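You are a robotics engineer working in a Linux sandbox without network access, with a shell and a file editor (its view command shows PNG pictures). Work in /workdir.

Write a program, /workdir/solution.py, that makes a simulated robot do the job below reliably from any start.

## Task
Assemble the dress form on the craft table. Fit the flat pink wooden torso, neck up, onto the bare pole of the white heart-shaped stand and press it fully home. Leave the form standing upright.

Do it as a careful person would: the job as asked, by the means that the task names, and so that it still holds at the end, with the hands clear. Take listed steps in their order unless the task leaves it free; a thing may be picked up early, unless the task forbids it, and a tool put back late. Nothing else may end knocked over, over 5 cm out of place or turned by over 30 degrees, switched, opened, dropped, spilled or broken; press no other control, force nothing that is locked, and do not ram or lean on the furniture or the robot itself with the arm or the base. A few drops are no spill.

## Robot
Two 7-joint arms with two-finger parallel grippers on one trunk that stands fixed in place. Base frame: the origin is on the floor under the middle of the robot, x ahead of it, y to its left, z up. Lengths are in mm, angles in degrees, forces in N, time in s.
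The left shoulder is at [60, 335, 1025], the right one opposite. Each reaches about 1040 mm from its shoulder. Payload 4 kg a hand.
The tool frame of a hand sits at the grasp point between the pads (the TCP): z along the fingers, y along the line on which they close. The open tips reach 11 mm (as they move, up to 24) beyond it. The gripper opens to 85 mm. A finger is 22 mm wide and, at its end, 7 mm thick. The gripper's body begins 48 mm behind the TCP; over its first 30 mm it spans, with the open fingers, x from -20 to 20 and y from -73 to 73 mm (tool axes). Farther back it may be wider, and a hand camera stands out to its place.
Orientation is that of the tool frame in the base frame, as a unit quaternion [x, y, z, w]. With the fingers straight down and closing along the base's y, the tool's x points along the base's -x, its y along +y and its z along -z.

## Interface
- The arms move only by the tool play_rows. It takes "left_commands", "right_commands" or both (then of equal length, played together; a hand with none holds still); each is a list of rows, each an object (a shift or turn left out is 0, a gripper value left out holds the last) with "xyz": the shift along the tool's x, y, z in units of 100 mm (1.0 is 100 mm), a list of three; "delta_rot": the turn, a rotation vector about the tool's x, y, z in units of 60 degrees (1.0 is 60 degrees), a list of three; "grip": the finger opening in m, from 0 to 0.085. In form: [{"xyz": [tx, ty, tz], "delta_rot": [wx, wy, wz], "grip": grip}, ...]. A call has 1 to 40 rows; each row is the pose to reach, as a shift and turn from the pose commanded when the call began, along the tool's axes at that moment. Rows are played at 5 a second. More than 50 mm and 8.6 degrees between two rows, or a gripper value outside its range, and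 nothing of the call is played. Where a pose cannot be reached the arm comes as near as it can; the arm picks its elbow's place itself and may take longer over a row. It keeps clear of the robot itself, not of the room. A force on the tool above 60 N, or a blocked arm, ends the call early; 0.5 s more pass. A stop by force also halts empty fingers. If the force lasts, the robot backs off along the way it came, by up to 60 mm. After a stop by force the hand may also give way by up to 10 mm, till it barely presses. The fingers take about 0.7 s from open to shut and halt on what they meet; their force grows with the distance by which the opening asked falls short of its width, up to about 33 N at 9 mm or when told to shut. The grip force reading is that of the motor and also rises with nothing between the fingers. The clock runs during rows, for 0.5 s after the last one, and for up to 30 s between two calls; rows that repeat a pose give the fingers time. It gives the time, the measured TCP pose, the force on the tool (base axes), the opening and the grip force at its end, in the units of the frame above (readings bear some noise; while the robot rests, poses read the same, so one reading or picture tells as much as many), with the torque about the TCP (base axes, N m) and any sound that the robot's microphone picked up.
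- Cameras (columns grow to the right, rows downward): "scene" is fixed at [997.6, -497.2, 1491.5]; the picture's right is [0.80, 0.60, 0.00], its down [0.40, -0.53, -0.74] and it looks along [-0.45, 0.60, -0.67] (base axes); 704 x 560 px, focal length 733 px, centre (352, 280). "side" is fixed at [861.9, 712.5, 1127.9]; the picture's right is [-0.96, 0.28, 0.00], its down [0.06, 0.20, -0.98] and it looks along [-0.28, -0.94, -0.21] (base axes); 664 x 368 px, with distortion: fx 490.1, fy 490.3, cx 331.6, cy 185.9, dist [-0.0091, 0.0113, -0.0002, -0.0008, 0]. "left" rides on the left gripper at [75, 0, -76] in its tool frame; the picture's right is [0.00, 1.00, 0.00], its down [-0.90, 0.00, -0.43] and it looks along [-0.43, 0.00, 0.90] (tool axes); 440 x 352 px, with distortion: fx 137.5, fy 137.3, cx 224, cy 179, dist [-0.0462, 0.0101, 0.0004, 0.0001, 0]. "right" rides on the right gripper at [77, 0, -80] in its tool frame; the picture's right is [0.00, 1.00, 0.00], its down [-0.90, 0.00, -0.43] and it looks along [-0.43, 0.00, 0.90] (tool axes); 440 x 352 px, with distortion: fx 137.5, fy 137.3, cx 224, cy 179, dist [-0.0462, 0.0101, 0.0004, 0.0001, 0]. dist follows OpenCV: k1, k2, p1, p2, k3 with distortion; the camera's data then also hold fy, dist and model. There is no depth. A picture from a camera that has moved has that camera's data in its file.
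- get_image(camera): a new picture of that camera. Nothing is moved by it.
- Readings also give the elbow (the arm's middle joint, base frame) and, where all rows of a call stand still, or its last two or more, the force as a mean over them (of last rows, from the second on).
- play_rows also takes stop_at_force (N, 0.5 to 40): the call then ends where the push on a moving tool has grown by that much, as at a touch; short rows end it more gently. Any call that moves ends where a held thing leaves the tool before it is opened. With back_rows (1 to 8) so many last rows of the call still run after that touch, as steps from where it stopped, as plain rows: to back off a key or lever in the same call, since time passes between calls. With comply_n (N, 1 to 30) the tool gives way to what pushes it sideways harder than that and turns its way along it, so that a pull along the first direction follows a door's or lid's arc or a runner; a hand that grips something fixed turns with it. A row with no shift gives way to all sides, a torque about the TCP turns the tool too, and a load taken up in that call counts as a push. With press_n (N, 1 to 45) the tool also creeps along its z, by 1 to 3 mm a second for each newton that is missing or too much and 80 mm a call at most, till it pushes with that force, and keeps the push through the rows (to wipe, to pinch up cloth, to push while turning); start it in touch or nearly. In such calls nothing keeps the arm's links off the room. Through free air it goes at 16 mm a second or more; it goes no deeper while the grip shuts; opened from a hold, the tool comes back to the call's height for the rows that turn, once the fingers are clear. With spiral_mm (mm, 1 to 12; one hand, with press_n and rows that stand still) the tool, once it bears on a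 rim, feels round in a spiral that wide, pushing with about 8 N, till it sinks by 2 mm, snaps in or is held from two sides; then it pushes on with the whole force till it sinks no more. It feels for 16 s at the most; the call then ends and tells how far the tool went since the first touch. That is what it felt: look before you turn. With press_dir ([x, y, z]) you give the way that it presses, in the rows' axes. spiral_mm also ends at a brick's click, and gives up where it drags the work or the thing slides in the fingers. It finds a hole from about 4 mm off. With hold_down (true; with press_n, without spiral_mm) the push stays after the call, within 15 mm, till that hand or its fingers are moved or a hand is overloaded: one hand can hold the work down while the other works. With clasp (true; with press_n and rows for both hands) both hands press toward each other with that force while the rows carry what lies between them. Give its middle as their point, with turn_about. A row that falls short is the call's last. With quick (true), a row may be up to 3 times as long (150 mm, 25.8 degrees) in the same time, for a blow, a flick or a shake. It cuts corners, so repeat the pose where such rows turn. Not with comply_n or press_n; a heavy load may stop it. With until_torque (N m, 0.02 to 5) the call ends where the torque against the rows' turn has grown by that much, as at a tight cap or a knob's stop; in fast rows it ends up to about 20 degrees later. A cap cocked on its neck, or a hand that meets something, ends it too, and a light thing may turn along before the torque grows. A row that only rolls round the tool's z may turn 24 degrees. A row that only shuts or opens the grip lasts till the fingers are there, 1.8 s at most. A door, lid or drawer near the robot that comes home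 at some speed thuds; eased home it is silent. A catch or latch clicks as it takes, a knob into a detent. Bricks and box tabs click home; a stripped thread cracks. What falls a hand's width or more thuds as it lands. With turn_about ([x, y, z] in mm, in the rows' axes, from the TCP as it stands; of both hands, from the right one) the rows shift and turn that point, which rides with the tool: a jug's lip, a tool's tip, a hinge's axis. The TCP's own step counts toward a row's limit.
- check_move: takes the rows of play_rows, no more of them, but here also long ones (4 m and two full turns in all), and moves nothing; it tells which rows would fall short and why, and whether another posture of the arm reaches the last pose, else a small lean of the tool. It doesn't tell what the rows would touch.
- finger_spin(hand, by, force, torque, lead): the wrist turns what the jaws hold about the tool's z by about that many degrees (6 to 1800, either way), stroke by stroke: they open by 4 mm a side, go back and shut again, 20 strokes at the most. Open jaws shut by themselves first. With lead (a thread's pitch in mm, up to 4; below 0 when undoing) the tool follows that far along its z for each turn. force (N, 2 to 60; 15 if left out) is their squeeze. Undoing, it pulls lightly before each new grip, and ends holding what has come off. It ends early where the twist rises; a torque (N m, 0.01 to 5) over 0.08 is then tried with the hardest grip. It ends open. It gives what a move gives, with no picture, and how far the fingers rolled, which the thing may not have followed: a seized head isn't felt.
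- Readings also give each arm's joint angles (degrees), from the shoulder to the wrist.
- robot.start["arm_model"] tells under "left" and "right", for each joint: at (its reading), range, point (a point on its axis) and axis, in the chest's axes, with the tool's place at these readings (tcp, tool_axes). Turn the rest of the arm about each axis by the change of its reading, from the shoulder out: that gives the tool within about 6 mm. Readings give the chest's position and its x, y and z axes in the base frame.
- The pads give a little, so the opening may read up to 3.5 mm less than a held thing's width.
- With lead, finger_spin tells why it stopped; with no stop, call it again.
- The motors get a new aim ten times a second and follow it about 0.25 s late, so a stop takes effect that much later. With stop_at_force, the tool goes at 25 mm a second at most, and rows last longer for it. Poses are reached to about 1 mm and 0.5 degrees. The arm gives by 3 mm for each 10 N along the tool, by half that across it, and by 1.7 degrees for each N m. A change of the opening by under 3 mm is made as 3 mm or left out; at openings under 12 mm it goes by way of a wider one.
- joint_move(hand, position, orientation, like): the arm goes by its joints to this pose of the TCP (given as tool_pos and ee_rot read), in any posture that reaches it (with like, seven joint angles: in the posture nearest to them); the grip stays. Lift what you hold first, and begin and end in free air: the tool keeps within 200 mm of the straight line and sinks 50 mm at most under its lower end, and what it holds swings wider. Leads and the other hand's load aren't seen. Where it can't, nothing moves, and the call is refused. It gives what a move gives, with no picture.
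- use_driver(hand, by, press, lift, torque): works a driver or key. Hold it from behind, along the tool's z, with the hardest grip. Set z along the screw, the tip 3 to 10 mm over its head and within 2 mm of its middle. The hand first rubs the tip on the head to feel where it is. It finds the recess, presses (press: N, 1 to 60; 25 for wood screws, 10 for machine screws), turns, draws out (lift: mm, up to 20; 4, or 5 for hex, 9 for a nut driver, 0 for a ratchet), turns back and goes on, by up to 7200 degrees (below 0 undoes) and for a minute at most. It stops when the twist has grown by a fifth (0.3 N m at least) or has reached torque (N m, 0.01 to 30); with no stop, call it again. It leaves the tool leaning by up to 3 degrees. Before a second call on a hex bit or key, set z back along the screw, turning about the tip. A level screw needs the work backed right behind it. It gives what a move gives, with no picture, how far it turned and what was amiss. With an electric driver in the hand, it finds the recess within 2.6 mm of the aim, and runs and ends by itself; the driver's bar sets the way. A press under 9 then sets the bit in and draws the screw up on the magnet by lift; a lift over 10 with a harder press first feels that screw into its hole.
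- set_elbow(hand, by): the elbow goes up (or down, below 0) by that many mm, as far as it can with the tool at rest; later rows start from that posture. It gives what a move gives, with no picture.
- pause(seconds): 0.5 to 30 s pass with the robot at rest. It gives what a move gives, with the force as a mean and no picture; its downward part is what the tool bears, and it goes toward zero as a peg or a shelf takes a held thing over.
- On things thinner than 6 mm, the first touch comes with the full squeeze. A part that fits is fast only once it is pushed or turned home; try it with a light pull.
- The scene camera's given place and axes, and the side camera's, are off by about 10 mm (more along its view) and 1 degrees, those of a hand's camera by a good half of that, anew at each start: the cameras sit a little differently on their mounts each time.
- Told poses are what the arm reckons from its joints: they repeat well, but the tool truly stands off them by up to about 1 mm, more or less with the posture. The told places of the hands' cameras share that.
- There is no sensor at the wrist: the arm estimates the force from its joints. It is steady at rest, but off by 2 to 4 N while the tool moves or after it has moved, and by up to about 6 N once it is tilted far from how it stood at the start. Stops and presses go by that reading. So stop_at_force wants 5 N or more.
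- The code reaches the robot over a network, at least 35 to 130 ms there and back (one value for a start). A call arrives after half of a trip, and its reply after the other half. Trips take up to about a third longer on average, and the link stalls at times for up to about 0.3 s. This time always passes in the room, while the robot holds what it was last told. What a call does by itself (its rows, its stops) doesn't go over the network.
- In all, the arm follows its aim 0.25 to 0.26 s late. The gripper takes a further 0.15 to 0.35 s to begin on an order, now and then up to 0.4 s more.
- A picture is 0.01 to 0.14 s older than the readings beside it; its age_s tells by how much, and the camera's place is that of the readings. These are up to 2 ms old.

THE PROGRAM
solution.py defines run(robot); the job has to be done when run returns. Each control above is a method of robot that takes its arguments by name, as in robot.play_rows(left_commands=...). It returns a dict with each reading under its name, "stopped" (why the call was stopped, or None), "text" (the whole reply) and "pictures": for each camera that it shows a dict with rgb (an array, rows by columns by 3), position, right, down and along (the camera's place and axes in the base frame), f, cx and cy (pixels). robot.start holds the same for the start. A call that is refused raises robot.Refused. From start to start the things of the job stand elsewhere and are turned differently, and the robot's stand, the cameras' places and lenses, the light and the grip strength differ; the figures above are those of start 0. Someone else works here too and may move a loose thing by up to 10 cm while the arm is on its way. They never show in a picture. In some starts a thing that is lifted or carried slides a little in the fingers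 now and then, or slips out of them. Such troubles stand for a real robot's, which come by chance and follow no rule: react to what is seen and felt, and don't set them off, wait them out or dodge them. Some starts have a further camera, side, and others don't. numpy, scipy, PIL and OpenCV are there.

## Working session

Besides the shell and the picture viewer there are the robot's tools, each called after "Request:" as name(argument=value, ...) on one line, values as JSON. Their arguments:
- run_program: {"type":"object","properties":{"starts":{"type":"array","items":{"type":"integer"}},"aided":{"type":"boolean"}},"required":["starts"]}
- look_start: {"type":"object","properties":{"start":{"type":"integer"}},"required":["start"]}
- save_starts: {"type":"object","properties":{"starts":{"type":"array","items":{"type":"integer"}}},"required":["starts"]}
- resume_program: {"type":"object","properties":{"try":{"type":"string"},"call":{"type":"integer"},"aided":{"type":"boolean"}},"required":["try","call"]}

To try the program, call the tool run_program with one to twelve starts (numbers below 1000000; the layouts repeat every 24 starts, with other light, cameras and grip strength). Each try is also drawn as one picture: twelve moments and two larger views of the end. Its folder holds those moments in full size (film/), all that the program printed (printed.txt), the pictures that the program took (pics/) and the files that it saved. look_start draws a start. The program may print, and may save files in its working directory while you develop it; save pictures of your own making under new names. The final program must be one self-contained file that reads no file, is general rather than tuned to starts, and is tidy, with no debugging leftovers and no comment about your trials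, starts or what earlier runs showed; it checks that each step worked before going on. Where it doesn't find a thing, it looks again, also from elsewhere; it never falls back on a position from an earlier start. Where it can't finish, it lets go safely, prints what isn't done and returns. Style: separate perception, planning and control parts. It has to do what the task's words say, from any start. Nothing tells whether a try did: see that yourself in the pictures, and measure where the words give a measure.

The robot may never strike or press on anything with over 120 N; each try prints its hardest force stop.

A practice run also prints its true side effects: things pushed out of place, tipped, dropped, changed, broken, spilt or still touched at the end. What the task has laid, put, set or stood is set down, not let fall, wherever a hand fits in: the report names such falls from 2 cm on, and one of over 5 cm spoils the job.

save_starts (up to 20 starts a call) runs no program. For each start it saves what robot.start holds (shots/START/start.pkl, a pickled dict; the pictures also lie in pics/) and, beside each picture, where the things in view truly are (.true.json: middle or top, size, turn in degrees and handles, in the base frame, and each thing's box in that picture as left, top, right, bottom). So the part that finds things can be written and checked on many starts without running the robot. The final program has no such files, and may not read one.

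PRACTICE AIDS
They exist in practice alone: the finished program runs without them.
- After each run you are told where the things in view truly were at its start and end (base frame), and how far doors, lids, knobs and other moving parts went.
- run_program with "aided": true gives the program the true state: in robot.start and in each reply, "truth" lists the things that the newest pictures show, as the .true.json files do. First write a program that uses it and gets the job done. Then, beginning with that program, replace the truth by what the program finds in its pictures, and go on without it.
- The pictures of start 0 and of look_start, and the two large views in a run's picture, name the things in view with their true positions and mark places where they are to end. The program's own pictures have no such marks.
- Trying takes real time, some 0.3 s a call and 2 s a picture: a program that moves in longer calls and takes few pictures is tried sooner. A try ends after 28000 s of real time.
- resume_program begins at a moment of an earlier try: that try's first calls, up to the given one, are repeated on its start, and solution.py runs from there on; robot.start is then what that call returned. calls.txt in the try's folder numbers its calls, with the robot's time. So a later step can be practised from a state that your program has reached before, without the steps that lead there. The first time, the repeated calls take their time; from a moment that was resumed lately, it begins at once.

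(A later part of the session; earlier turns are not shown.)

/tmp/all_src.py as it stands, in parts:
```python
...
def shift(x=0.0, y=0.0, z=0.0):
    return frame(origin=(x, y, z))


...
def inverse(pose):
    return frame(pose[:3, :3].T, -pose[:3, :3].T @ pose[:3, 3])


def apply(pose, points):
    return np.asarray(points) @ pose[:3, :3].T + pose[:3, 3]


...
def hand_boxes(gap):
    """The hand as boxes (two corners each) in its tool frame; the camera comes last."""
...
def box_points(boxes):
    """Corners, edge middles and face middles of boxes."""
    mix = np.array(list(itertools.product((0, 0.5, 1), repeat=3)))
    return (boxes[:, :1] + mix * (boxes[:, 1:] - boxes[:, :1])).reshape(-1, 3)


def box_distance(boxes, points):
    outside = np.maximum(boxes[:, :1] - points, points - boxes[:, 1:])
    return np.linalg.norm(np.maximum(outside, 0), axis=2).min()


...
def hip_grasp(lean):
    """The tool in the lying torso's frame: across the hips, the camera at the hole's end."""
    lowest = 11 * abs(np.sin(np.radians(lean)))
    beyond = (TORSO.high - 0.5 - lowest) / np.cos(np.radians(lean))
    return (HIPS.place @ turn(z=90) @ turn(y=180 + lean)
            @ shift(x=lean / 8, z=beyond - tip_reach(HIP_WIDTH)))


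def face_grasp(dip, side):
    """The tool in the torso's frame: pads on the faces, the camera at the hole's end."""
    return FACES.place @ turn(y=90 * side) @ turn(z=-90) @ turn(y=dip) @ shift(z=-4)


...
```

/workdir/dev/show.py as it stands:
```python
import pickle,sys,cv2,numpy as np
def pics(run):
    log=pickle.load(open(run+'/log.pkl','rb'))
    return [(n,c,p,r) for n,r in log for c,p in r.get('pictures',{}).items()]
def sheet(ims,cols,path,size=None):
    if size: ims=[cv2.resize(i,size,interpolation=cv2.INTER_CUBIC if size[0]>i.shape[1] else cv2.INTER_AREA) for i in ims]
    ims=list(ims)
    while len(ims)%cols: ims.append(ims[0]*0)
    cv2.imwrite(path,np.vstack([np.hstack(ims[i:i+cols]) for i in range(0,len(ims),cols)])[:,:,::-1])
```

Request:
run_program(starts=[1,2,6,15,20,21], aided=true)

```text
start 1: the program ran to its end; ended at 184 s after 134 calls; force stops 0; side effects: none; picture: runs/024_start1/film.png
truly, at the start (base frame, mm): heart-shaped stand middle [845.0, -83.0, 812.0], turned 59.0 degrees
truly, at the end (base frame, mm): heart-shaped stand middle [844.0, -82.0, 812.0], turned 59.0 degrees; pink torso middle [842.0, -81.0, 909.0], turned -48.0 degrees; white paper rose middle [1055.0, -79.0, 772.0], turned -127.0 degrees; white paper rose middle [1056.0, -31.0, 772.0], turned 135.0 degrees; green rose tray middle [1080.0, -55.0, 767.0], turned -90.0 degrees; white paper rose middle [1104.0, -79.0, 772.0], turned -9.0 degrees; small craft tongs middle [1132.0, -130.0, 766.0], turned 0.0 degrees; white paper rose middle [1105.0, -31.0, 772.0], turned -171.0 degrees; silicone mat middle [1145.0, -230.0, 761.0], turned -90.0 degrees; glue gun middle [1152.0, -230.0, 809.0], turned 180.0 degrees; glue gun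 trigger middle [1172.0, -230.0, 795.0], turned to -0.0 degrees (shut 0.0, open 20.0); glue gun switch middle [1194.0, -230.0, 859.0], slid to -0.0 (shut 0.0, open 7.0); pink paper rose middle [1180.0, -80.0, 772.0], turned -136.0 degrees
truly, parts that move: glue gun switch slides from 0 (shut) to 7 (open) mm: -0 at the start, -0 to -0 on the way, -0 at the end; glue gun trigger turns from 0 (shut) to 20 (open) degrees: -0 at the start, -0 to -0 on the way, -0 at the end; glue stick in the gun slides from 0 (shut) to 52 (open) mm: 0 at the start, 0 to 0 on the way, 0 at the end; heat tool switch slides from 0 (shut) to 7 (open) mm: 0 at the start, 0 to 0 on the way, 0 at the end
Setback: EXPERIMENT drop (0, 0, 0)
Setback: the torso is not in the fingers as it was
Setback: the torso is not in the fingers as it was
The dress form is assembled. misses 1

start 2: the program ran to its end; ended at 120 s after 102 calls; force stops 0; side effects: none; picture: runs/024_start2/film.png
truly, at the start (base frame, mm): heart-shaped stand middle [822.0, -244.0, 812.0], turned -95.0 degrees
truly, at the end (base frame, mm): heart-shaped stand middle [738.0, -265.0, 812.0], turned -89.0 degrees; pink torso middle [740.0, -265.0, 909.0], turned -154.0 degrees; white paper rose middle [1005.0, -128.0, 772.0], turned -127.0 degrees; white paper rose middle [1006.0, -81.0, 772.0], turned 135.0 degrees; green rose tray middle [1030.0, -105.0, 767.0], turned -90.0 degrees; white paper rose middle [1054.0, -129.0, 772.0], turned -9.0 degrees; white paper rose middle [1055.0, -80.0, 772.0], turned -171.0 degrees; small craft tongs middle [1082.0, -180.0, 766.0], turned 0.0 degrees; silicone mat middle [1095.0, -280.0, 761.0], turned -90.0 degrees
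truly, parts that move: glue gun switch slides from 0 (shut) to 7 (open) mm: -0 at the start, -0 to -0 on the way, -0 at the end; glue gun trigger turns from 0 (shut) to 20 (open) degrees: -0 at the start, -0 to -0 on the way, -0 at the end; glue stick in the gun slides from 0 (shut) to 52 (open) mm: 0 at the start, 0 to 0 on the way, 0 at the end
Setback: the stand is not where it was
The dress form is assembled. misses 5

start 6: the program ran to its end; ended at 108 s after 84 calls; force stops 0; side effects: none; picture: runs/024_start6/film.png
truly, at the start (base frame, mm): heart-shaped stand middle [814.0, -28.0, 812.0], turned 94.0 degrees
truly, at the end (base frame, mm): heart-shaped stand middle [847.0, 60.0, 812.0], turned 91.0 degrees; pink torso middle [845.0, 60.0, 909.0], turned -133.0 degrees; white paper rose middle [1006.0, -81.0, 772.0], turned 135.0 degrees; white paper rose middle [1005.0, -129.0, 772.0], turned -127.0 degrees; green rose tray middle [1030.0, -105.0, 767.0], turned -90.0 degrees; white paper rose middle [1055.0, -81.0, 772.0], turned -171.0 degrees; white paper rose middle [1054.0, -129.0, 772.0], turned -9.0 degrees; small craft tongs middle [1082.0, -180.0, 766.0], turned 0.0 degrees; pearl-trimmed dress form middle [1183.0, 161.0, 872.0], turned -102.0 degrees; peach-rose dress form middle [1161.0, 249.0, 779.0], turned -83.0 degrees; pink paper rose middle [1130.0, -80.0, 772.0], turned 18.0 degrees
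truly, parts that move: glue gun trigger turns from 0 (shut) to 20 (open) degrees: -0 at the start, -0 to -0 on the way, -0 at the end; glue stick in the gun slides from 0 (shut) to 52 (open) mm: 0 at the start, 0 to 0 on the way, 0 at the end
Setback: the stand is not where it was
The dress form is assembled. misses 0

start 15: the program ran to its end; ended at 169 s after 144 calls; force stops 0; side effects: none; picture: runs/024_start15/film.png
truly, at the start (base frame, mm): heart-shaped stand middle [955.0, -233.0, 812.0], turned 53.0 degrees
truly, at the end (base frame, mm): heart-shaped stand middle [955.0, -233.0, 812.0], turned 53.0 degrees
truly, parts that move: glue stick in the gun slides from 0 (shut) to 52 (open) mm: 0 at the start, 0 to 0 on the way, 0 at the end; glue gun trigger turns from 0 (shut) to 20 (open) degrees: -0 at the start, -0 to -0 on the way, -0 at the end; glue gun switch slides from 0 (shut) to 7 (open) mm: -0 at the start, -0 to -0 on the way, -0 at the end
Setback: EXPERIMENT drop (0, 45, 0)
Setback: the torso slipped out of the fingers
Setback: cannot find the torso
Setback: cannot find the torso
Setback: cannot find the torso
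Setback: cannot find the torso
Not done: the torso is not pressed home on the stand's pole. misses 0

start 20: the program ran to its end; ended at 1233 s after 866 calls; force stops 0; side effects: none; picture: runs/024_start20/film.png
truly, at the start (base frame, mm): heart-shaped stand middle [909.0, -190.0, 812.0], turned -166.0 degrees
truly, at the end (base frame, mm): heart-shaped stand middle [918.0, -203.0, 812.0], turned -173.0 degrees; pink torso middle [780.0, 178.0, 766.0], turned -120.0 degrees
truly, parts that move: glue stick in the gun slides from 0 (shut) to 52 (open) mm: 0 at the start, 0 to 0 on the way, 0 at the end; glue gun switch slides from 0 (shut) to 7 (open) mm: -0 at the start, -0 to -0 on the way, -0 at the end; glue gun trigger turns from 0 (shut) to 20 (open) degrees: -0 at the start, -0 to -0 on the way, -0 at the end
Setback: no room to pass the torso from hand to hand
Setback: no room to pass the torso from hand to hand
Setback: no room to pass the torso from hand to hand
Setback: no room to pass the torso from hand to hand
Setback: no room to pass the torso from hand to hand
Setback: no room to pass the torso from hand to hand
Setback: the torso slipped out of the fingers
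Not done: the torso is not pressed home on the stand's pole. misses 0

start 21: the program ran to its end; ended at 193 s after 147 calls; force stops 0; side effects: none; picture: runs/024_start21/film.png
truly, at the start (base frame, mm): heart-shaped stand middle [908.0, 56.0, 812.0], turned -12.0 degrees; pink torso middle [773.0, 130.0, 766.0], turned -90.0 degrees
truly, at the end (base frame, mm): heart-shaped stand middle [908.0, 56.0, 812.0], turned -12.0 degrees; pink torso middle [892.0, 111.0, 817.0], turned -122.0 degrees
truly, parts that move: glue gun switch slides from 0 (shut) to 7 (open) mm: -0 at the start, -0 to -0 on the way, -0 at the end; glue gun trigger turns from 0 (shut) to 20 (open) degrees: -0 at the start, -0 to -0 on the way, -0 at the end; glue stick in the gun slides from 0 (shut) to 52 (open) mm: 0 at the start, 0 to 0 on the way, 0 at the end
Setback: EXPERIMENT drop (0, 45, 0)
Setback: the torso slipped out of the fingers
Setback: cannot find the torso
Setback: cannot find the torso
Setback: cannot find the torso
Setback: cannot find the torso
Not done: the torso is not pressed home on the stand's pole. misses 0
```

```bash
cd /workdir; sed -n '/EXPERIMENT/,$p' runs/024_start15/trace.txt | grep -E "truth pink|spot" | cut -c1-170 | head -8;  sed -n '/EXPERIMENT/,$p' runs/024_start20/trace.txt | grep -v "truth heart" | grep -v "fit .* stand" | cut -c1-190 | head -120
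```

```text
        truth pink  [1033.0, -117.0, 792.0] -59.0 90
      spot left torso [(1034.0, -159.0, 0.3), (959.0, -248.0, -0.01)]
        truth pink  [1033.0, -117.0, 792.0] -59.0 90
      spot right torso [(1044.0, -278.0, 0.08), (936.0, -240.0, -0.16), (1030.0, -135.0, 0.02), (1062.0, -114.0, 0.06), (957.0, -214.0, -0.17)]
        truth pink  [1033.0, -117.0, 792.0] -59.0 90
      spot left torso [(1052.0, -266.0, 0.19), (956.0, -254.0, -0.02), (1027.0, -172.0, 0.3)]
        truth pink  [1033.0, -117.0, 792.0] -59.0 90
      spot right torso [(1064.0, -108.0, 0.1), (1050.0, -276.0, 0.1), (1036.0, -131.0, 0.05), (937.0, -240.0, -0.13)]
Setback: EXPERIMENT drop (0, 45, 0)
   #44 t63.5 play_ right x10 [880.9, -158.4, 958.3] F [-0.2, -1.1, -3.6] gap 11.9 29.0 q [-7, 56, -15, 66, -69, 27, -82]  
   #45 t64.8 play_ right x2 [880.5, -158.2, 957.9] F [0.8, -0.6, -2.9] gap 40.0 0.1 q [-7, 56, -15, 66, -69, 27, -82] thud 
   #46 t66.3 play_ right x2 [880.5, -158.2, 957.9] F [0.9, -0.5, -2.9] gap 0.0 21.8 q [-7, 56, -15, 66, -69, 27, -82]  
<< SETBACK thread the torso slipped out of the fingers
<< SETBACK fit_torso the torso slipped out of the fingers
Setback: the torso slipped out of the fingers
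>> fetch [] t66.3
>> survey [] t66.3
   #48 t69.6 play_ left x13 [622.7, 189.9, 948.3] F [2.8, 2.7, 1.4] gap 85.3 0.1 q [32, 24, 17, 118, -24, -6, 12]  
        truth pink  [908.0, -147.0, 772.0] -147.0 86
      spot left torso [(915.0, -150.0, 0.15), (895.0, -120.0, 0.15), (990.0, -96.0, -0.2), (1024.0, -58.0, -0.16), (1010.0, -126.0, -0.12)]
      fit 19 #49 left torso 0.74 [ 910.19 -144.05  765.94] yaw -144.8 moved [-0.05 -7.76 -0.06  0.06 -0.01 -0.83] table table 759.9
      fit 20 #49 left torso 0.70 [ 900.38 -130.67  765.94] yaw 37.2 moved [ -0.36 -11.92   0.05  -0.04   0.01   1.21] table table 759.9
      fit 21 #49 left torso 0.60 [992.49 -94.28 765.92] yaw 3.1 moved [-5.47  1.45 -0.03  0.01 -0.01 -8.86] table table 759.9
      fit 22 #49 left torso 0.59 [1024.33  -58.24  765.94] yaw -96.0 moved [0. 0. 0. 0. 0. 0.] table table 759.9
      fit 23 #49 left torso 0.61 [1024.39 -132.39  765.94] yaw 73.7 moved [-15.15 -14.42  -0.02   0.02   0.02 -10.31] table table 759.9
   #51 t73.0 play_ right x9 [728.2, -178.9, 1030.0] F [2.9, -2.1, -0.6] gap 85.3 0.1 q [43, 40, 54, 74, -40, 53, -161]  
        truth pink  [908.0, -147.0, 772.0] -147.0 86
      spot right stand [(891.0, -115.0, -0.56), (931.0, -163.0, -0.34), (1002.0, -138.0, -0.38), (909.0, -209.0, -0.61), (1047.0, -137.0, -0.17)]
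      spot right torso [(911.0, -144.0, 0.04), (1016.0, -136.0, -0.19), (909.0, -180.0, 0.01), (1018.0, -70.0, -0.17), (994.0, -102.0, -0.24)]
      fit 38 #52 right torso 0.87 [ 914.08 -147.31  766.03] yaw -142.1 moved [ 1.67  4.39  0.04  0.01 -0.01  1.88] table table 760.0
>> slide_nearer [] t73.0
>> step_aside ['left'] t73.0
   #54 t82.8 play_ right x18 [808.1, -167.1, 981.1] F [0.1, -0.1, 0.0] gap 85.3 0.0 q [18, 39, 10, 82, -20, 12, -48]  
   #55 t85.5 play_ right x11 [851.0, -162.6, 956.8] F [0.7, -1.0, -1.5] gap 85.3 0.0 q [12, 46, 2, 83, 11, -8, -12]  
        truth pink  [908.0, -147.0, 772.0] -147.0 86
      fit 40 #56 right torso 0.93 [ 908.96 -146.54  766.34] yaw -144.4 moved [ 1.56 -4.12  0.16  0.1  -0.01 -2.35] table table 760.3
   #57 t87.6 play_ right x2 [851.0, -162.6, 956.9] F [0.7, -0.8, -1.7] gap 0.0 20.6 q [12, 46, 2, 83, 11, -8, -12]  
   #59 t89.5 play_ right x6 [895.1, -149.4, 819.9] F [2.8, -1.5, -2.3] gap 0.0 21.1 q [14, 63, 4, 74, 8, -15, -11]  
   #60 t92.5 play_ right x15 [897.3, -150.2, 799.9] F [0.9, 0.1, -1.7] gap 0.0 21.1 q [14, 66, 4, 72, 8, -17, -11]  stopped in row 12 (right hand): the force on the tool changed by as much a
   #61 t96.0 play_ right x15 [760.7, -123.6, 799.2] F [1.1, -1.4, -2.1] gap 0.0 21.2 q [25, 57, 10, 102, -3, -36, -8]  
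   #62 t97.2 play_ right x3 [759.6, -124.3, 829.9] F [0.5, -0.4, -1.5] gap 0.0 21.3 q [25, 53, 10, 103, -3, -33, -8]  
>> fetch [] t97.2
>> survey [] t97.2
   #64 t98.2 play_ left x2 [623.9, 189.3, 949.2] F [2.1, 4.2, 0.6] gap 85.3 0.1 q [31, 24, 16, 118, -23, -5, 12]  
        truth pink  [906.0, -147.0, 772.0] -147.0 86
      spot left torso [(907.0, -142.0, -0.01), (1020.0, -54.0, -0.16), (885.0, -114.0, -0.02), (996.0, -256.0, 0.1), (1026.0, -130.0, -0.11)]
      fit 42 #65 left torso 0.74 [ 907.55 -142.81  766.29] yaw -144.8 moved [-0.38  0.85 -0.01  0.02 -0.03 -0.79] table table 760.3
      fit 43 #65 left torso 0.63 [1028.41  -64.14  766.35] yaw -90.8 moved [ 4.52  7.35  0.02  0.05  0.01 -6.78] table table 760.3
      fit 44 #65 left torso 0.72 [ 899.26 -130.67  766.29] yaw 36.6 moved [  2.65 -22.     0.03  -0.02   0.02   0.56] table table 760.3
      fit 45 #65 left torso 0.39 [ 996.   -256.34  766.28] yaw 180.0 moved [0. 0. 0. 0. 0. 0.] table table 760.3
      fit 46 #65 left torso 0.46 [1026.33 -129.76  766.28] yaw -84.0 moved [0. 0. 0. 0. 0. 0.] table table 760.3
   #67 t101.0 play_ right x7 [624.4, -190.3, 950.6] F [0.8, -0.7, -2.5] gap 85.3 0.1 q [33, 24, 19, 118, -7, -4, -4]  
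        truth pink  [906.0, -147.0, 772.0] -147.0 86
      spot right torso [(909.0, -144.0, 0.06), (1014.0, -136.0, -0.2), (911.0, -180.0, 0.02), (1016.0, -68.0, -0.22), (1046.0, -521.0, -0.1)]
      fit 57 #68 right torso 0.87 [ 911.52 -147.08  766.38] yaw -141.9 moved [ 2.17  3.87  0.04  0.02 -0.01  2.07] table table 760.4
>> slide_nearer [] t101.0
>> step_aside ['left'] t101.0
   #70 t107.5 play_ right x8 [849.2, -162.7, 956.3] F [1.0, 0.2, -1.9] gap 85.3 0.1 q [12, 46, 0, 83, 2, -6, -2]  
        truth pink  [906.0, -147.0, 772.0] -147.0 86
      fit 59 #71 right torso 0.92 [ 906.28 -145.82  766.72] yaw -143.7 moved [ 1.33 -4.11  0.2   0.13 -0.01 -1.8 ] table table 760.6
   #72 t109.3 play_ right x2 [848.8, -162.7, 956.8] F [1.1, -0.6, -1.3] gap 0.0 23.1 q [12, 46, 0, 83, 2, -7, -2]  
   #74 t111.1 play_ right x6 [893.4, -148.9, 820.7] F [2.4, -0.6, -1.8] gap 0.0 24.2 q [13, 63, 1, 74, 2, -16, -2]  
   #75 t114.4 play_ right x15 [892.9, -149.5, 800.1] F [0.3, -3.0, -1.5] gap 0.0 23.1 q [12, 65, 0, 74, 2, -17, -2]  stopped in row 14 (right hand): the force on the tool changed by as much 
   #76 t118.0 play_ right x15 [760.3, -121.7, 799.4] F [0.6, -1.7, -2.1] gap 0.0 23.1 q [22, 57, 4, 102, -7, -36, -1]  
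   #77 t119.1 play_ right x3 [760.5, -121.2, 829.5] F [0.6, 0.1, -2.5] gap 0.0 24.0 q [22, 53, 5, 102, -7, -33, 0]  
>> fetch [] t119.1
>> survey [] t119.1
   #79 t120.1 play_ left x2 [623.7, 189.3, 949.3] F [2.4, 3.0, -0.1] gap 85.3 0.0 q [31, 24, 16, 118, -23, -5, 12]  
        truth pink  [892.0, -143.0, 772.0] -144.0 84
      spot left torso [(894.0, -136.0, -0.02), (1016.0, -56.0, -0.17), (1026.0, -130.0, -0.11), (996.0, -256.0, 0.09), (990.0, -96.0, -0.19)]
      fit 61 #80 left torso 0.77 [ 892.15 -137.77  766.64] yaw -143.1 moved [-2.63  0.79  0.    0.01 -0.01 -5.13] table table 760.6
   #82 t122.7 play_ right x7 [623.5, -189.2, 950.7] F [2.8, -1.5, -1.6] gap 85.3 0.0 q [33, 24, 19, 118, -17, -4, 5]  
        truth pink  [892.0, -143.0, 772.0] -144.0 84
      fit 63 #83 right torso 0.77 [ 893.28 -139.06  766.41] yaw -142.0 moved [ 0.96  1.72 -0.3   0.09  0.    1.19] table table 760.5
>> slide_nearer [] t122.7
>> step_aside ['left'] t122.7
   #85 t128.6 play_ right x8 [830.9, -154.9, 956.8] F [0.2, -1.5, -1.4] gap 85.3 0.0 q [11, 44, -2, 87, -4, -9, 6]  
        truth pink  [892.0, -143.0, 772.0] -144.0 84
      fit 65 #86 right torso 0.96 [ 893.06 -139.84  766.46] yaw -142.4 moved [ 0.18  0.47  0.03  0.02 -0.   -0.49] table table 760.5
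   #87 t130.4 play_ right x2 [830.7, -154.4, 956.8] F [-0.2, -1.2, -1.4] gap 0.0 22.9 q [11, 44, -2, 87, -4, -10, 6]  
   #89 t132.2 play_ right x6 [879.4, -144.4, 819.9] F [1.1, 1.1, -2.0] gap 0.0 23.2 q [11, 62, -3, 77, -2, -17, 6]  
   #90 t135.4 play_ right x15 [880.3, -144.0, 799.7] F [1.7, -0.8, -1.3] gap 0.0 23.8 q [11, 65, -3, 76, -2, -19, 6]  stopped in row 13 (right hand): the force on the tool changed by as much
   #91 t138.5 play_ right x13 [764.9, -124.5, 799.7] F [1.1, -0.5, -1.6] gap 0.0 23.4 q [17, 57, -2, 101, -8, -36, 5]  
   #92 t139.7 play_ right x3 [764.2, -124.1, 830.2] F [0.2, -1.0, -2.3] gap 0.0 23.4 q [17, 53, -2, 101, -8, -32, 6]  
>> fetch [] t139.7
>> survey [] t139.7
   #94 t140.7 play_ left x2 [623.6, 190.5, 949.2] F [1.8, 3.2, 0.7] gap 85.3 0.1 q [30, 23, 16, 118, -23, -5, 12]  
        truth pink  [892.0, -143.0, 772.0] -144.0 84
      spot left torso [(891.0, -138.0, 0.04), (1024.0, -60.0, -0.16), (1012.0, -128.0, -0.1), (998.0, -254.0, 0.14), (990.0, -98.0, -0.21)]
      fit 67 #95 left torso 0.76 [ 892.18 -139.21  766.55] yaw -143.2 moved [ 0.88  1.54 -0.01  0.02 -0.    0.77] table table 760.5
   #97 t143.3 play_ right x7 [624.1, -189.7, 951.5] F [1.1, -1.4, -1.9] gap 85.3 0.3 q [32, 23, 18, 117, -23, -4, 12]  
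        truth pink  [892.0, -143.0, 772.0] -144.0 84
      fit 69 #98 right torso 0.82 [ 892.91 -139.64  766.44] yaw -142.2 moved [ 0.66  0.8  -0.19  0.08  0.    1.05] table table 760.5
>> slide_nearer [] t143.3
>> step_aside ['left'] t143.3
   #100 t149.5 play_ right x8 [830.3, -155.6, 956.5] F [1.2, 0.0, -2.2] gap 85.3 0.0 q [11, 44, -3, 87, -10, -9, 12]  
        truth pink  [892.0, -143.0, 772.0] -144.0 84
      fit 71 #101 right torso 0.87 [ 892.4  -139.9   766.53] yaw -142.6 moved [ 0.14 -0.14  0.1   0.01 -0.   -0.43] table table 760.6
   #102 t151.5 play_ right x2 [830.2, -155.4, 956.7] F [1.0, 0.0, -2.1] gap 0.0 16.1 q [11, 44, -3, 87, -10, -9, 12]  
   #104 t153.3 play_ right x6 [879.7, -144.6, 819.4] F [0.3, -1.3, -1.1] gap 0.0 15.8 q [9, 62, -6, 77, -7, -17, 12]  
   #105 t156.5 play_ right x14 [879.4, -143.9, 799.6] F [0.7, -1.5, -1.0] gap 0.0 15.9 q [9, 65, -6, 77, -6, -20, 12]  stopped in row 13 (right hand): the force on the tool changed by as muc
   #106 t159.6 play_ right x13 [764.8, -124.3, 798.8] F [0.8, -1.7, -1.7] gap 0.0 15.5 q [14, 57, -6, 100, -10, -36, 11]  
   #107 t160.8 play_ right x3 [764.1, -124.7, 829.9] F [0.1, -0.1, -1.8] gap 0.0 15.6 q [14, 53, -6, 101, -11, -33, 11]  
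>> fetch [] t160.8
>> survey [] t160.8
   #109 t161.8 play_ left x2 [623.6, 190.1, 949.1] F [1.8, 3.8, -1.1] gap 85.3 0.1 q [30, 23, 16, 118, -23, -5, 12]  
        truth pink  [891.0, -142.0, 772.0] -145.0 84
      spot left torso [(892.0, -136.0, 0.05), (1020.0, -54.0, -0.17), (992.0, -112.0, -0.18), (998.0, -256.0, 0.14), (1024.0, -82.0, -0.12)]
      fit 73 #110 left torso 0.77 [ 891.16 -138.56  766.56] yaw -143.4 moved [-3.14  2.08  0.    0.01 -0.   -5.42] table table 760.6
   #112 t164.4 play_ right x7 [624.2, -189.6, 950.8] F [0.6, -0.8, -1.5] gap 84.8 0.1 q [29, 23, 14, 118, -28, -5, 18]  
        truth pink  [891.0, -142.0, 772.0] -145.0 84
      fit 75 #113 right torso 0.75 [ 891.96 -139.03  766.46] yaw -142.4 moved [ 0.61  0.85 -0.18  0.08  0.    1.04] table table 760.5
>> slide_nearer [] t164.4
>> step_aside ['left'] t164.4
   #115 t170.4 play_ right x8 [829.8, -156.3, 956.6] F [1.3, -1.6, -2.6] gap 85.3 0.0 q [9, 44, -6, 87, -14, -10, 18]  
        truth pink  [891.0, -142.0, 772.0] -145.0 84
      fit 77 #116 right torso 0.91 [ 891.58 -139.3   766.54] yaw -142.8 moved [ 0.08 -0.03  0.08  0.01 -0.   -0.41] table table 760.6
   #117 t172.6 play_ right x2 [829.6, -156.4, 956.5] F [1.3, -1.8, -2.7] gap 0.0 18.3 q [9, 44, -6, 87, -14, -10, 18]  
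   #119 t174.4 play_ right x6 [878.6, -144.3, 819.8] F [1.7, -0.2, -2.1] gap 0.0 19.1 q [7, 63, -10, 77, -14, -18, 21]  
   #120 t177.7 play_ right x15 [879.0, -144.0, 799.5] F [0.4, -0.5, -2.4] gap 0.0 18.8 q [7, 65, -11, 77, -12, -21, 21]  stopped in row 14 (right hand): the force on the tool changed by as m
   #121 t180.8 play_ right x13 [765.3, -125.2, 799.5] F [0.3, -1.5, -2.3] gap 0.0 18.5 q [10, 58, -13, 100, -13, -38, 18]  
   #122 t182.0 play_ right x3 [764.8, -125.3, 830.5] F [0.4, -0.7, -3.0] gap 0.0 18.4 q [9, 54, -12, 101, -14, -34, 19]  
>> fetch [] t182.0
>> survey [] t182.0
   #124 t182.9 play_ left x2 [623.7, 190.3, 949.1] F [1.8, 3.0, -0.1] gap 85.3 0.1 q [30, 23, 16, 118, -23, -5, 12]  
        truth pink  [890.0, -142.0, 772.0] -145.0 84
      spot left torso [(889.0, -136.0, 0.1), (1026.0, -62.0, -0.15), (1010.0, -128.0, -0.12), (996.0, -254.0, 0.11), (990.0, -98.0, -0.21)]
      fit 79 #125 left torso 0.76 [ 890.24 -138.71  766.58] yaw -143.7 moved [ 1.3   2.79  0.    0.01 -0.    0.35] table table 760.6
```

View /workdir/runs/024_start15/film.png

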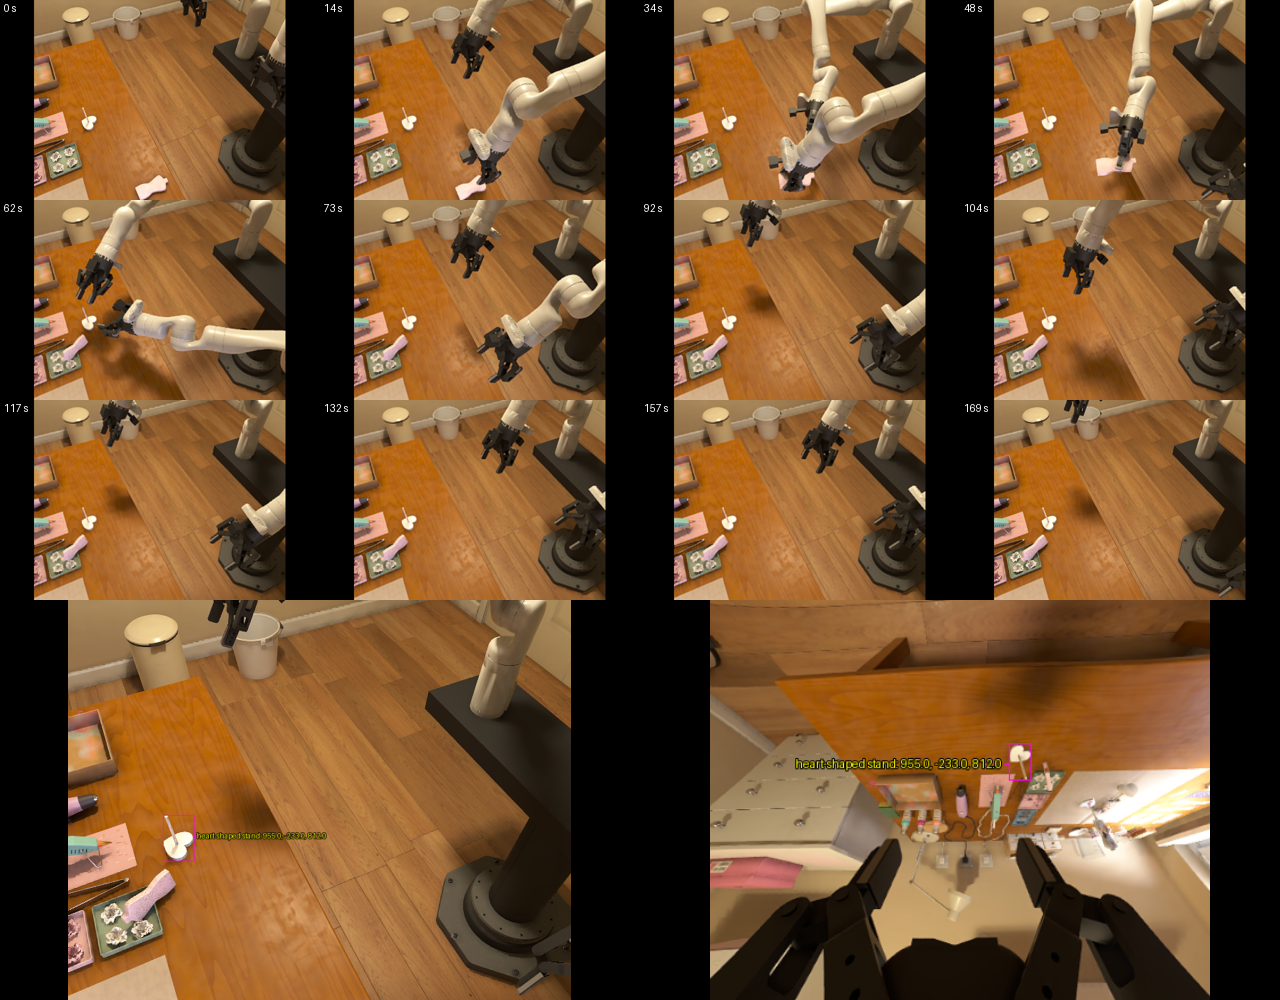

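```bash
cd /workdir; grep -n -E "^>> (pick|put_back|release|slide|pass)|^Setback" runs/024_start20/trace.txt | awk '{print $1,$2,$3,$4,$5,$6}' | tail -50 | tr '\n' ';'; echo; n=$(grep -n ">> pick" runs/024_start20/trace.txt | sed -n 2p | cut -d: -f1); sed -n "$((n-22)),$((n+50))p" runs/024_start20/trace.txt | grep -v "truth heart" | grep -v "fit .* stand" | cut -c1-170
```

```text
706:>> slide_nearer [] t542.6  ;731:>> slide_nearer [] t563.3  ;756:>> slide_nearer [] t583.7  ;781:>> slide_nearer [] t604.8  ;806:>> slide_nearer [] t625.4  ;831:>> slide_nearer [] t646.0  ;856:>> slide_nearer [] t666.1  ;881:>> slide_nearer [] t686.6  ;920:>> slide_nearer [] t707.5  ;959:>> slide_nearer [] t728.7  ;998:>> slide_nearer [] t750.3  ;1023:>> slide_nearer [] t772.0  ;1048:>> slide_nearer [] t793.3  ;1087:>> slide_nearer [] t815.0  ;1126:>> slide_nearer [] t837.3  ;1165:>> slide_nearer [] t859.8  ;1204:>> slide_nearer [] t882.2  ;1243:>> slide_nearer [] t904.5  ;1268:>> slide_nearer [] t926.8  ;1293:>> slide_nearer [] t948.0  ;1318:>> slide_nearer [] t969.2  ;1357:>> slide_nearer [] t990.8  ;1382:>> slide_nearer [] t1013.0  ;1408:>> slide_nearer [] t1034.1  ;1447:>> slide_nearer [] t1055.6  ;1472:>> slide_nearer [] t1078.1  ;1497:>> pick ['left'] t1100.3  ;1518:>> pass_over [] t1118.8  ;1520:Setback: no room to pass the;1521:>> pass_over [] t1118.8  ;1523:Setback: no room to pass the;1524:>> put_back [] t1118.8  ;1529:>> release [] t1123.8  ;1547:>> pick ['left'] t1143.8  ;1565:>> pass_over [] t1157.6  ;1567:Setback: no room to pass the;1568:>> pass_over [] t1157.6  ;1570:Setback: no room to pass the;1571:>> put_back [] t1157.6  ;1575:>> release [] t1161.7  ;1593:>> pick ['left'] t1180.8  ;1608:>> pass_over [] t1192.8  ;1610:Setback: no room to pass the;1611:>> pass_over [] t1192.8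  ;1613:Setback: no room to pass the;1614:>> put_back [] t1192.8  ;1617:Setback: the torso slipped out of;1631:>> pick ['left'] t1198.5  ;1647:>> put_back [] t1210.4  ;1651:>> release [] t1214.4  ;
        truth pink  [875.0, -133.0, 766.0] -149.0 90
      fit 492 #761 right torso 0.97 [ 868.55 -127.73  768.86] yaw -148.8 moved [-0.1   0.61 -0.08 -0.01 -0.01 -0.07] table table 763.2
   #762 t1086.7 play_ right x2 [806.1, -144.8, 959.7] F [0.0, -2.0, -1.7] gap 0.0 20.6 q [-21, 88, -104, 90, -44, -71, 122]  
   #764 t1088.5 play_ right x6 [856.3, -131.0, 822.4] F [-1.1, 0.2, -2.5] gap 0.0 21.2 q [-18, 101, -97, 80, -31, -58, 121]  
   #765 t1092.6 play_ right x15 [857.2, -131.2, 793.4] F [-0.2, -0.4, -0.8] gap 0.0 18.9 q [-18, 104, -96, 80, -28, -56, 120]  stopped in row 15 (right hand): the force o
   #766 t1095.2 play_ right x10 [767.3, -124.5, 793.3] F [2.3, 0.4, 1.3] gap 0.0 18.7 q [-22, 106, -94, 99, -22, -69, 112]  
   #767 t1096.3 play_ right x3 [766.5, -124.4, 822.9] F [-0.2, -1.5, -2.6] gap 0.0 20.7 q [-22, 103, -96, 100, -25, -71, 112]  
>> fetch [] t1096.3
>> survey [] t1096.3
   #769 t1097.3 play_ left x2 [624.7, 191.6, 951.6] F [1.6, 2.8, -0.1] gap 85.3 0.1 q [30, 23, 16, 118, -23, -5, 12]  
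        truth pink  [802.0, -128.0, 766.0] -149.0 90
      spot left torso [(793.0, -116.0, 0.06), (982.0, -94.0, -0.19), (930.0, -199.0, -0.06), (990.0, -248.0, 0.11), (1004.0, -60.0, -0.15)]
      fit 494 #770 left torso 0.95 [ 796.94 -123.41  769.13] yaw -147.8 moved [ 2.58  8.32  0.03 -0.09 -0.02  2.19] table table 763.2
   #772 t1100.3 play_ right x8 [624.6, -188.8, 952.5] F [1.1, -0.9, -1.2] gap 84.8 0.1 q [-24, 82, -110, 116, -60, -99, 101]  
        truth pink  [802.0, -128.0, 766.0] -149.0 90
      fit 496 #773 right torso 1.00 [ 796.43 -123.24  769.18] yaw -148.7 moved [-0.52 -0.4   0.11 -0.08 -0.   -0.88] table table 763.2
>> pick ['left'] t1100.3
>> step_aside ['right'] t1100.3
   #775 t1102.5 play_ right x7 [619.5, -351.9, 952.5] F [1.1, -0.6, -1.7] gap 84.8 0.1 q [-46, 86, -115, 120, -63, -96, 111]  
   #777 t1106.7 play_ left x18 [733.9, -16.6, 895.3] F [-0.4, 0.7, 1.3] gap 64.5 0.0 q [38, 57, 40, 57, -54, 59, -102]  
   #778 t1108.0 play_ left x4 [748.7, -46.2, 886.7] F [1.0, 2.4, 2.0] gap 64.5 0.1 q [35, 64, 41, 41, -56, 68, -125]  
        truth pink  [802.0, -128.0, 766.0] -149.0 90
      spot left stand [(920.0, -203.0, -0.34), (817.0, -146.0, -0.66), (1015.0, -131.0, -0.09), (1010.0, -69.0, -0.16), (992.0, -90.0, -0.11)]
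      fit 499 #779 left torso 0.99 [ 798.3  -123.33  768.96] yaw -148.5 moved [-1.42  1.06 -0.22 -0.01 -0.03  0.15] table table 763.0
   #781 t1110.3 play_ left x3 [769.0, -71.1, 825.5] F [1.3, 2.5, 0.7] gap 64.5 0.1 q [33, 72, 40, 32, -57, 66, -129]  
        truth pink  [802.0, -128.0, 766.0] -149.0 90
      fit 501 #782 left torso 0.94 [ 798.61 -123.39  768.71] yaw -148.5 moved [-0.14  0.2  -0.23  0.01 -0.03  0.05] table table 762.8
   #783 t1111.7 play_ left x3 [775.3, -81.3, 800.5] F [0.2, 2.1, 0.1] gap 64.5 0.1 q [32, 76, 40, 28, -57, 65, -131]  
   #784 t1114.2 play_ left x10 [777.8, -85.3, 780.1] F [0.4, 1.6, 2.7] gap 64.5 0.2 q [32, 78, 39, 26, -57, 64, -132]  
   #785 t1115.2 play_ left x2 [778.6, -85.1, 783.6] F [1.1, 2.2, 1.4] gap 64.5 0.2 q [32, 78, 39, 25, -57, 65, -132]  
   #786 t1117.2 play_ left x2 [778.5, -85.4, 783.7] F [0.8, 2.2, 1.5] gap 47.5 28.6 q [32, 78, 39, 25, -57, 64, -132]  
   #787 t1118.8 play_ left x5 [778.5, -85.3, 814.1] F [0.0, 1.5, 0.1] gap 47.5 28.3 q [32, 76, 43, 24, -59, 68, -134]  
>> pass_over [] t1118.8
<< SETBACK pass_over no room to pass the torso from hand to hand
Setback: no room to pass the torso from hand to hand
>> pass_over [] t1118.8
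<< SETBACK pass_over no room to pass the torso from hand to hand
Setback: no room to pass the torso from hand to hand
>> put_back [] t1118.8
   #788 t1120.8 play_ left x6 [778.5, -85.4, 838.8] F [0.1, 2.0, -1.0] gap 47.5 29.2 q [31, 75, 43, 21, -58, 71, -136]  
>> step_aside ['right'] t1120.8
   #790 t1121.8 play_ right x2 [594.9, -351.6, 952.2] F [1.8, -1.6, -2.0] gap 84.8 0.0 q [-47, 85, -116, 124, -64, -98, 108]  
   #792 t1123.8 play_ left x7 [774.2, -54.2, 876.6] F [0.0, 2.6, -0.6] gap 47.5 28.8 q [42, 67, 50, 41, -54, 62, -159]  
>> release [] t1123.8
   #793 t1132.3 play_ left x40 [742.9, -36.6, 787.0] F [1.9, 1.9, 1.0] gap 47.5 28.1 q [46, 68, 46, 59, -60, 48, -146]  
   #794 t1133.9 play_ left x5 [741.4, -36.4, 783.6] F [1.0, 2.5, 2.1] gap 47.5 28.7 q [46, 67, 46, 60, -60, 47, -146]  stopped in row 5 (left hand): the force on the tool
   #795 t1135.3 play_ left x2 [741.4, -36.4, 783.6] F [0.8, 2.4, 1.9] gap 61.6 0.1 q [46, 67, 46, 60, -60, 47, -146]  
   #796 t1138.6 play_ left x14 [712.6, -19.1, 866.6] F [3.8, 3.0, 0.1] gap 61.6 0.0 q [49, 58, 48, 67, -56, 50, -145]  
>> fetch [] t1138.6
>> survey [] t1138.6
   #798 t1141.0 play_ left x9 [728.8, 179.3, 1031.2] F [0.7, 1.4, 0.1] gap 85.3 0.1 q [45, 43, 63, 73, -48, 57, -157]  
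        truth pink  [782.0, -62.0, 766.0] -120.0 90
      spot left torso [(780.0, -57.0, 0.09), (1030.0, -134.0, -0.11), (942.0, -213.0, -0.04), (996.0, -118.0, -0.13), (1028.0, -66.0, -0.14)]
      fit 503 #799 left torso 0.97 [781.33 -61.   768.3 ] yaw -120.4 moved [ 2.28  3.05 -0.01 -0.    0.   -0.39] table table 762.3
   #801 t1143.8 play_ right x7 [624.6, -189.6, 952.1] F [1.2, -1.7, -1.9] gap 84.8 0.1 q [-25, 82, -109, 116, -60, -98, 101]  
        truth pink  [782.0, -62.0, 766.0] -120.0 90
      fit 505 #802 right torso 1.00 [779.62 -58.48 768.42] yaw -120.6 moved [-1.44 -2.08  0.2  -0.08 -0.01 -0.25] table table 762.3
>> pick ['left'] t1143.8
```

```bash
cd /workdir; sed -n '/>> put_back/,/>> pass_over/p' runs/024_start1/trace.txt | grep -v "truth heart" | grep -v "fit .* stand" | cut -c1-170 | head -30
```

```text
>> put_back [] t75.4
   #60 t77.5 play_ right x6 [840.7, -84.4, 980.9] F [0.5, -0.3, 1.0] gap 12.0 38.6 q [-20, 97, -116, 78, -58, -52, -19]  
>> step_aside ['left'] t77.5
   #62 t80.3 play_ left x10 [634.6, 169.2, 949.3] F [-0.8, -0.6, -0.5] gap 85.2 0.2 q [25, 25, 6, 115, -61, -8, 51]  
   #64 t85.1 play_ right x20 [812.3, -202.0, 860.8] F [-0.1, 0.8, 1.6] gap 12.0 39.2 q [-9, 79, -84, 65, -69, -80, 55]  
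>> release [] t85.1
   #65 t92.8 play_ right x40 [827.7, -227.2, 789.3] F [-0.3, 0.0, 3.0] gap 12.0 38.9 q [-11, 85, -81, 65, -64, -74, 55]  stopped in row 35 (right hand): the force on the 
   #66 t94.2 play_ right x2 [827.1, -225.5, 790.7] F [-0.6, 0.4, 5.3] gap 25.9 0.1 q [-11, 85, -81, 65, -64, -74, 55]  
   #67 t97.6 play_ right x14 [782.0, -210.9, 865.6] F [-0.2, -0.5, -0.8] gap 25.7 0.1 q [-13, 78, -84, 74, -69, -82, 51]  
>> fetch [] t97.6
>> survey [] t97.6
   #69 t98.7 play_ left x2 [621.9, 190.1, 950.3] F [1.3, 1.2, -0.4] gap 85.2 0.1 q [20, 23, 2, 118, -57, -10, 48]  
        truth pink  [827.0, -264.0, 766.0] -150.0 90
      spot left torso [(827.0, -262.0, 0.04), (1046.0, -214.0, 0.14), (1044.0, -54.0, -0.19), (846.0, -54.0, -0.1), (847.0, -92.0, -0.09)]
      fit 26 #70 left torso 0.94 [ 827.47 -263.19  766.55] yaw 30.2 moved [ 0.15 -1.37 -0.04  0.01 -0.    0.21] table table 760.6
   #72 t104.0 play_ right x19 [726.9, -177.8, 1030.3] F [0.4, -0.8, 0.7] gap 85.2 0.0 q [-16, 71, -109, 71, -78, -95, -50]  
        truth pink  [827.0, -264.0, 766.0] -150.0 90
      fit 28 #73 right torso 1.00 [ 827.04 -262.97  766.52] yaw 30.1 moved [ 0.08  0.37 -0.08  0.02  0.01 -0.07] table table 760.5
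>> pick ['right'] t104.0
>> step_aside ['left'] t104.0
   #75 t108.7 play_ right x19 [807.2, -231.8, 881.2] F [-0.5, -0.1, 1.3] gap 64.3 0.0 q [10, 79, -78, 28, -71, -97, 83]  
   #76 t109.7 play_ right x2 [809.5, -231.9, 878.3] F [-1.2, 0.6, 0.5] gap 64.3 0.0 q [11, 80, -77, 26, -71, -96, 87]  
        truth pink  [827.0, -264.0, 766.0] -150.0 90
      fit 30 #77 right torso 1.00 [ 827.69 -264.81  766.23] yaw 30.1 moved [-0.42 -1.91 -0.26 -0.04  0.01 -0.06] table table 760.3
   #79 t111.1 play_ right x3 [830.0, -268.6, 820.1] F [0.5, 0.9, 1.7] gap 64.3 0.1 q [8, 84, -76, 25, -70, -90, 88]  
        truth pink  [827.0, -264.0, 766.0] -150.0 90
      fit 32 #80 right torso 1.00 [ 827.66 -264.85  766.21] yaw 30.0 moved [-0.05 -0.02 -0.01 -0.01 -0.   -0.02] table table 760.3
   #81 t112.5 play_ right x3 [837.7, -282.4, 799.4] F [-0.5, 1.0, 1.1] gap 64.3 0.0 q [7, 86, -75, 23, -70, -88, 89]  
   #82 t115.1 play_ right x10 [841.6, -286.6, 780.5] F [-2.3, 1.2, 5.8] gap 64.3 0.7 q [8, 88, -75, 22, -70, -86, 89]  
   #83 t116.1 play_ right x2 [842.3, -288.4, 783.7] F [-0.7, 1.3, 1.2] gap 64.3 0.1 q [7, 88, -75, 22, -70, -86, 89]  
```

```bash
cd /workdir/dev; cat > t6.py <<'E'
from lib import *
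def cl(g,f):
    r=[]
    for back in (0,25,55):
        F=f@shift(z=-back)
        a=apply(inverse(F)@g,box_points(hand_boxes(47))); b=apply(inverse(g)@F,box_points(hand_boxes(48)))
        r.append(min(box_distance(hand_boxes(48),a),box_distance(hand_boxes(47),b)))
    a=apply(inverse(f)@g,box_points(hand_boxes(85))); b=apply(inverse(g)@f,box_points(hand_boxes(12)))
    r.append(min(box_distance(hand_boxes(12),a),box_distance(hand_boxes(85),b)))
    return np.round(r,0)
for lean in range(-25,40,10):
    print(lean,*[cl(hip_grasp(lean),face_grasp(d,1)) for d in (25,15,5)])
E
python t6.py
```

```text
-25 [26. 35. 44. 35.] [27. 34. 38. 29.] [22. 31. 32. 19.]
-15 [25. 34. 45. 34.] [26. 33. 38. 28.] [23. 28. 32. 15.]
-5 [22. 31. 41. 31.] [22. 29. 34. 22.] [15. 19. 28.  9.]
5 [18. 25. 34. 21.] [14. 21. 29. 13.] [ 6. 11. 21.  6.]
15 [ 9. 18. 26. 10.] [ 3. 12. 21.  2.] [ 0.  4. 16.  0.]
25 [ 0.  9. 17.  0.] [ 0.  1. 13.  0.] [ 0.  0. 10.  0.]
35 [0. 0. 8. 0.] [0. 0. 6. 0.] [0. 0. 3. 0.]
```

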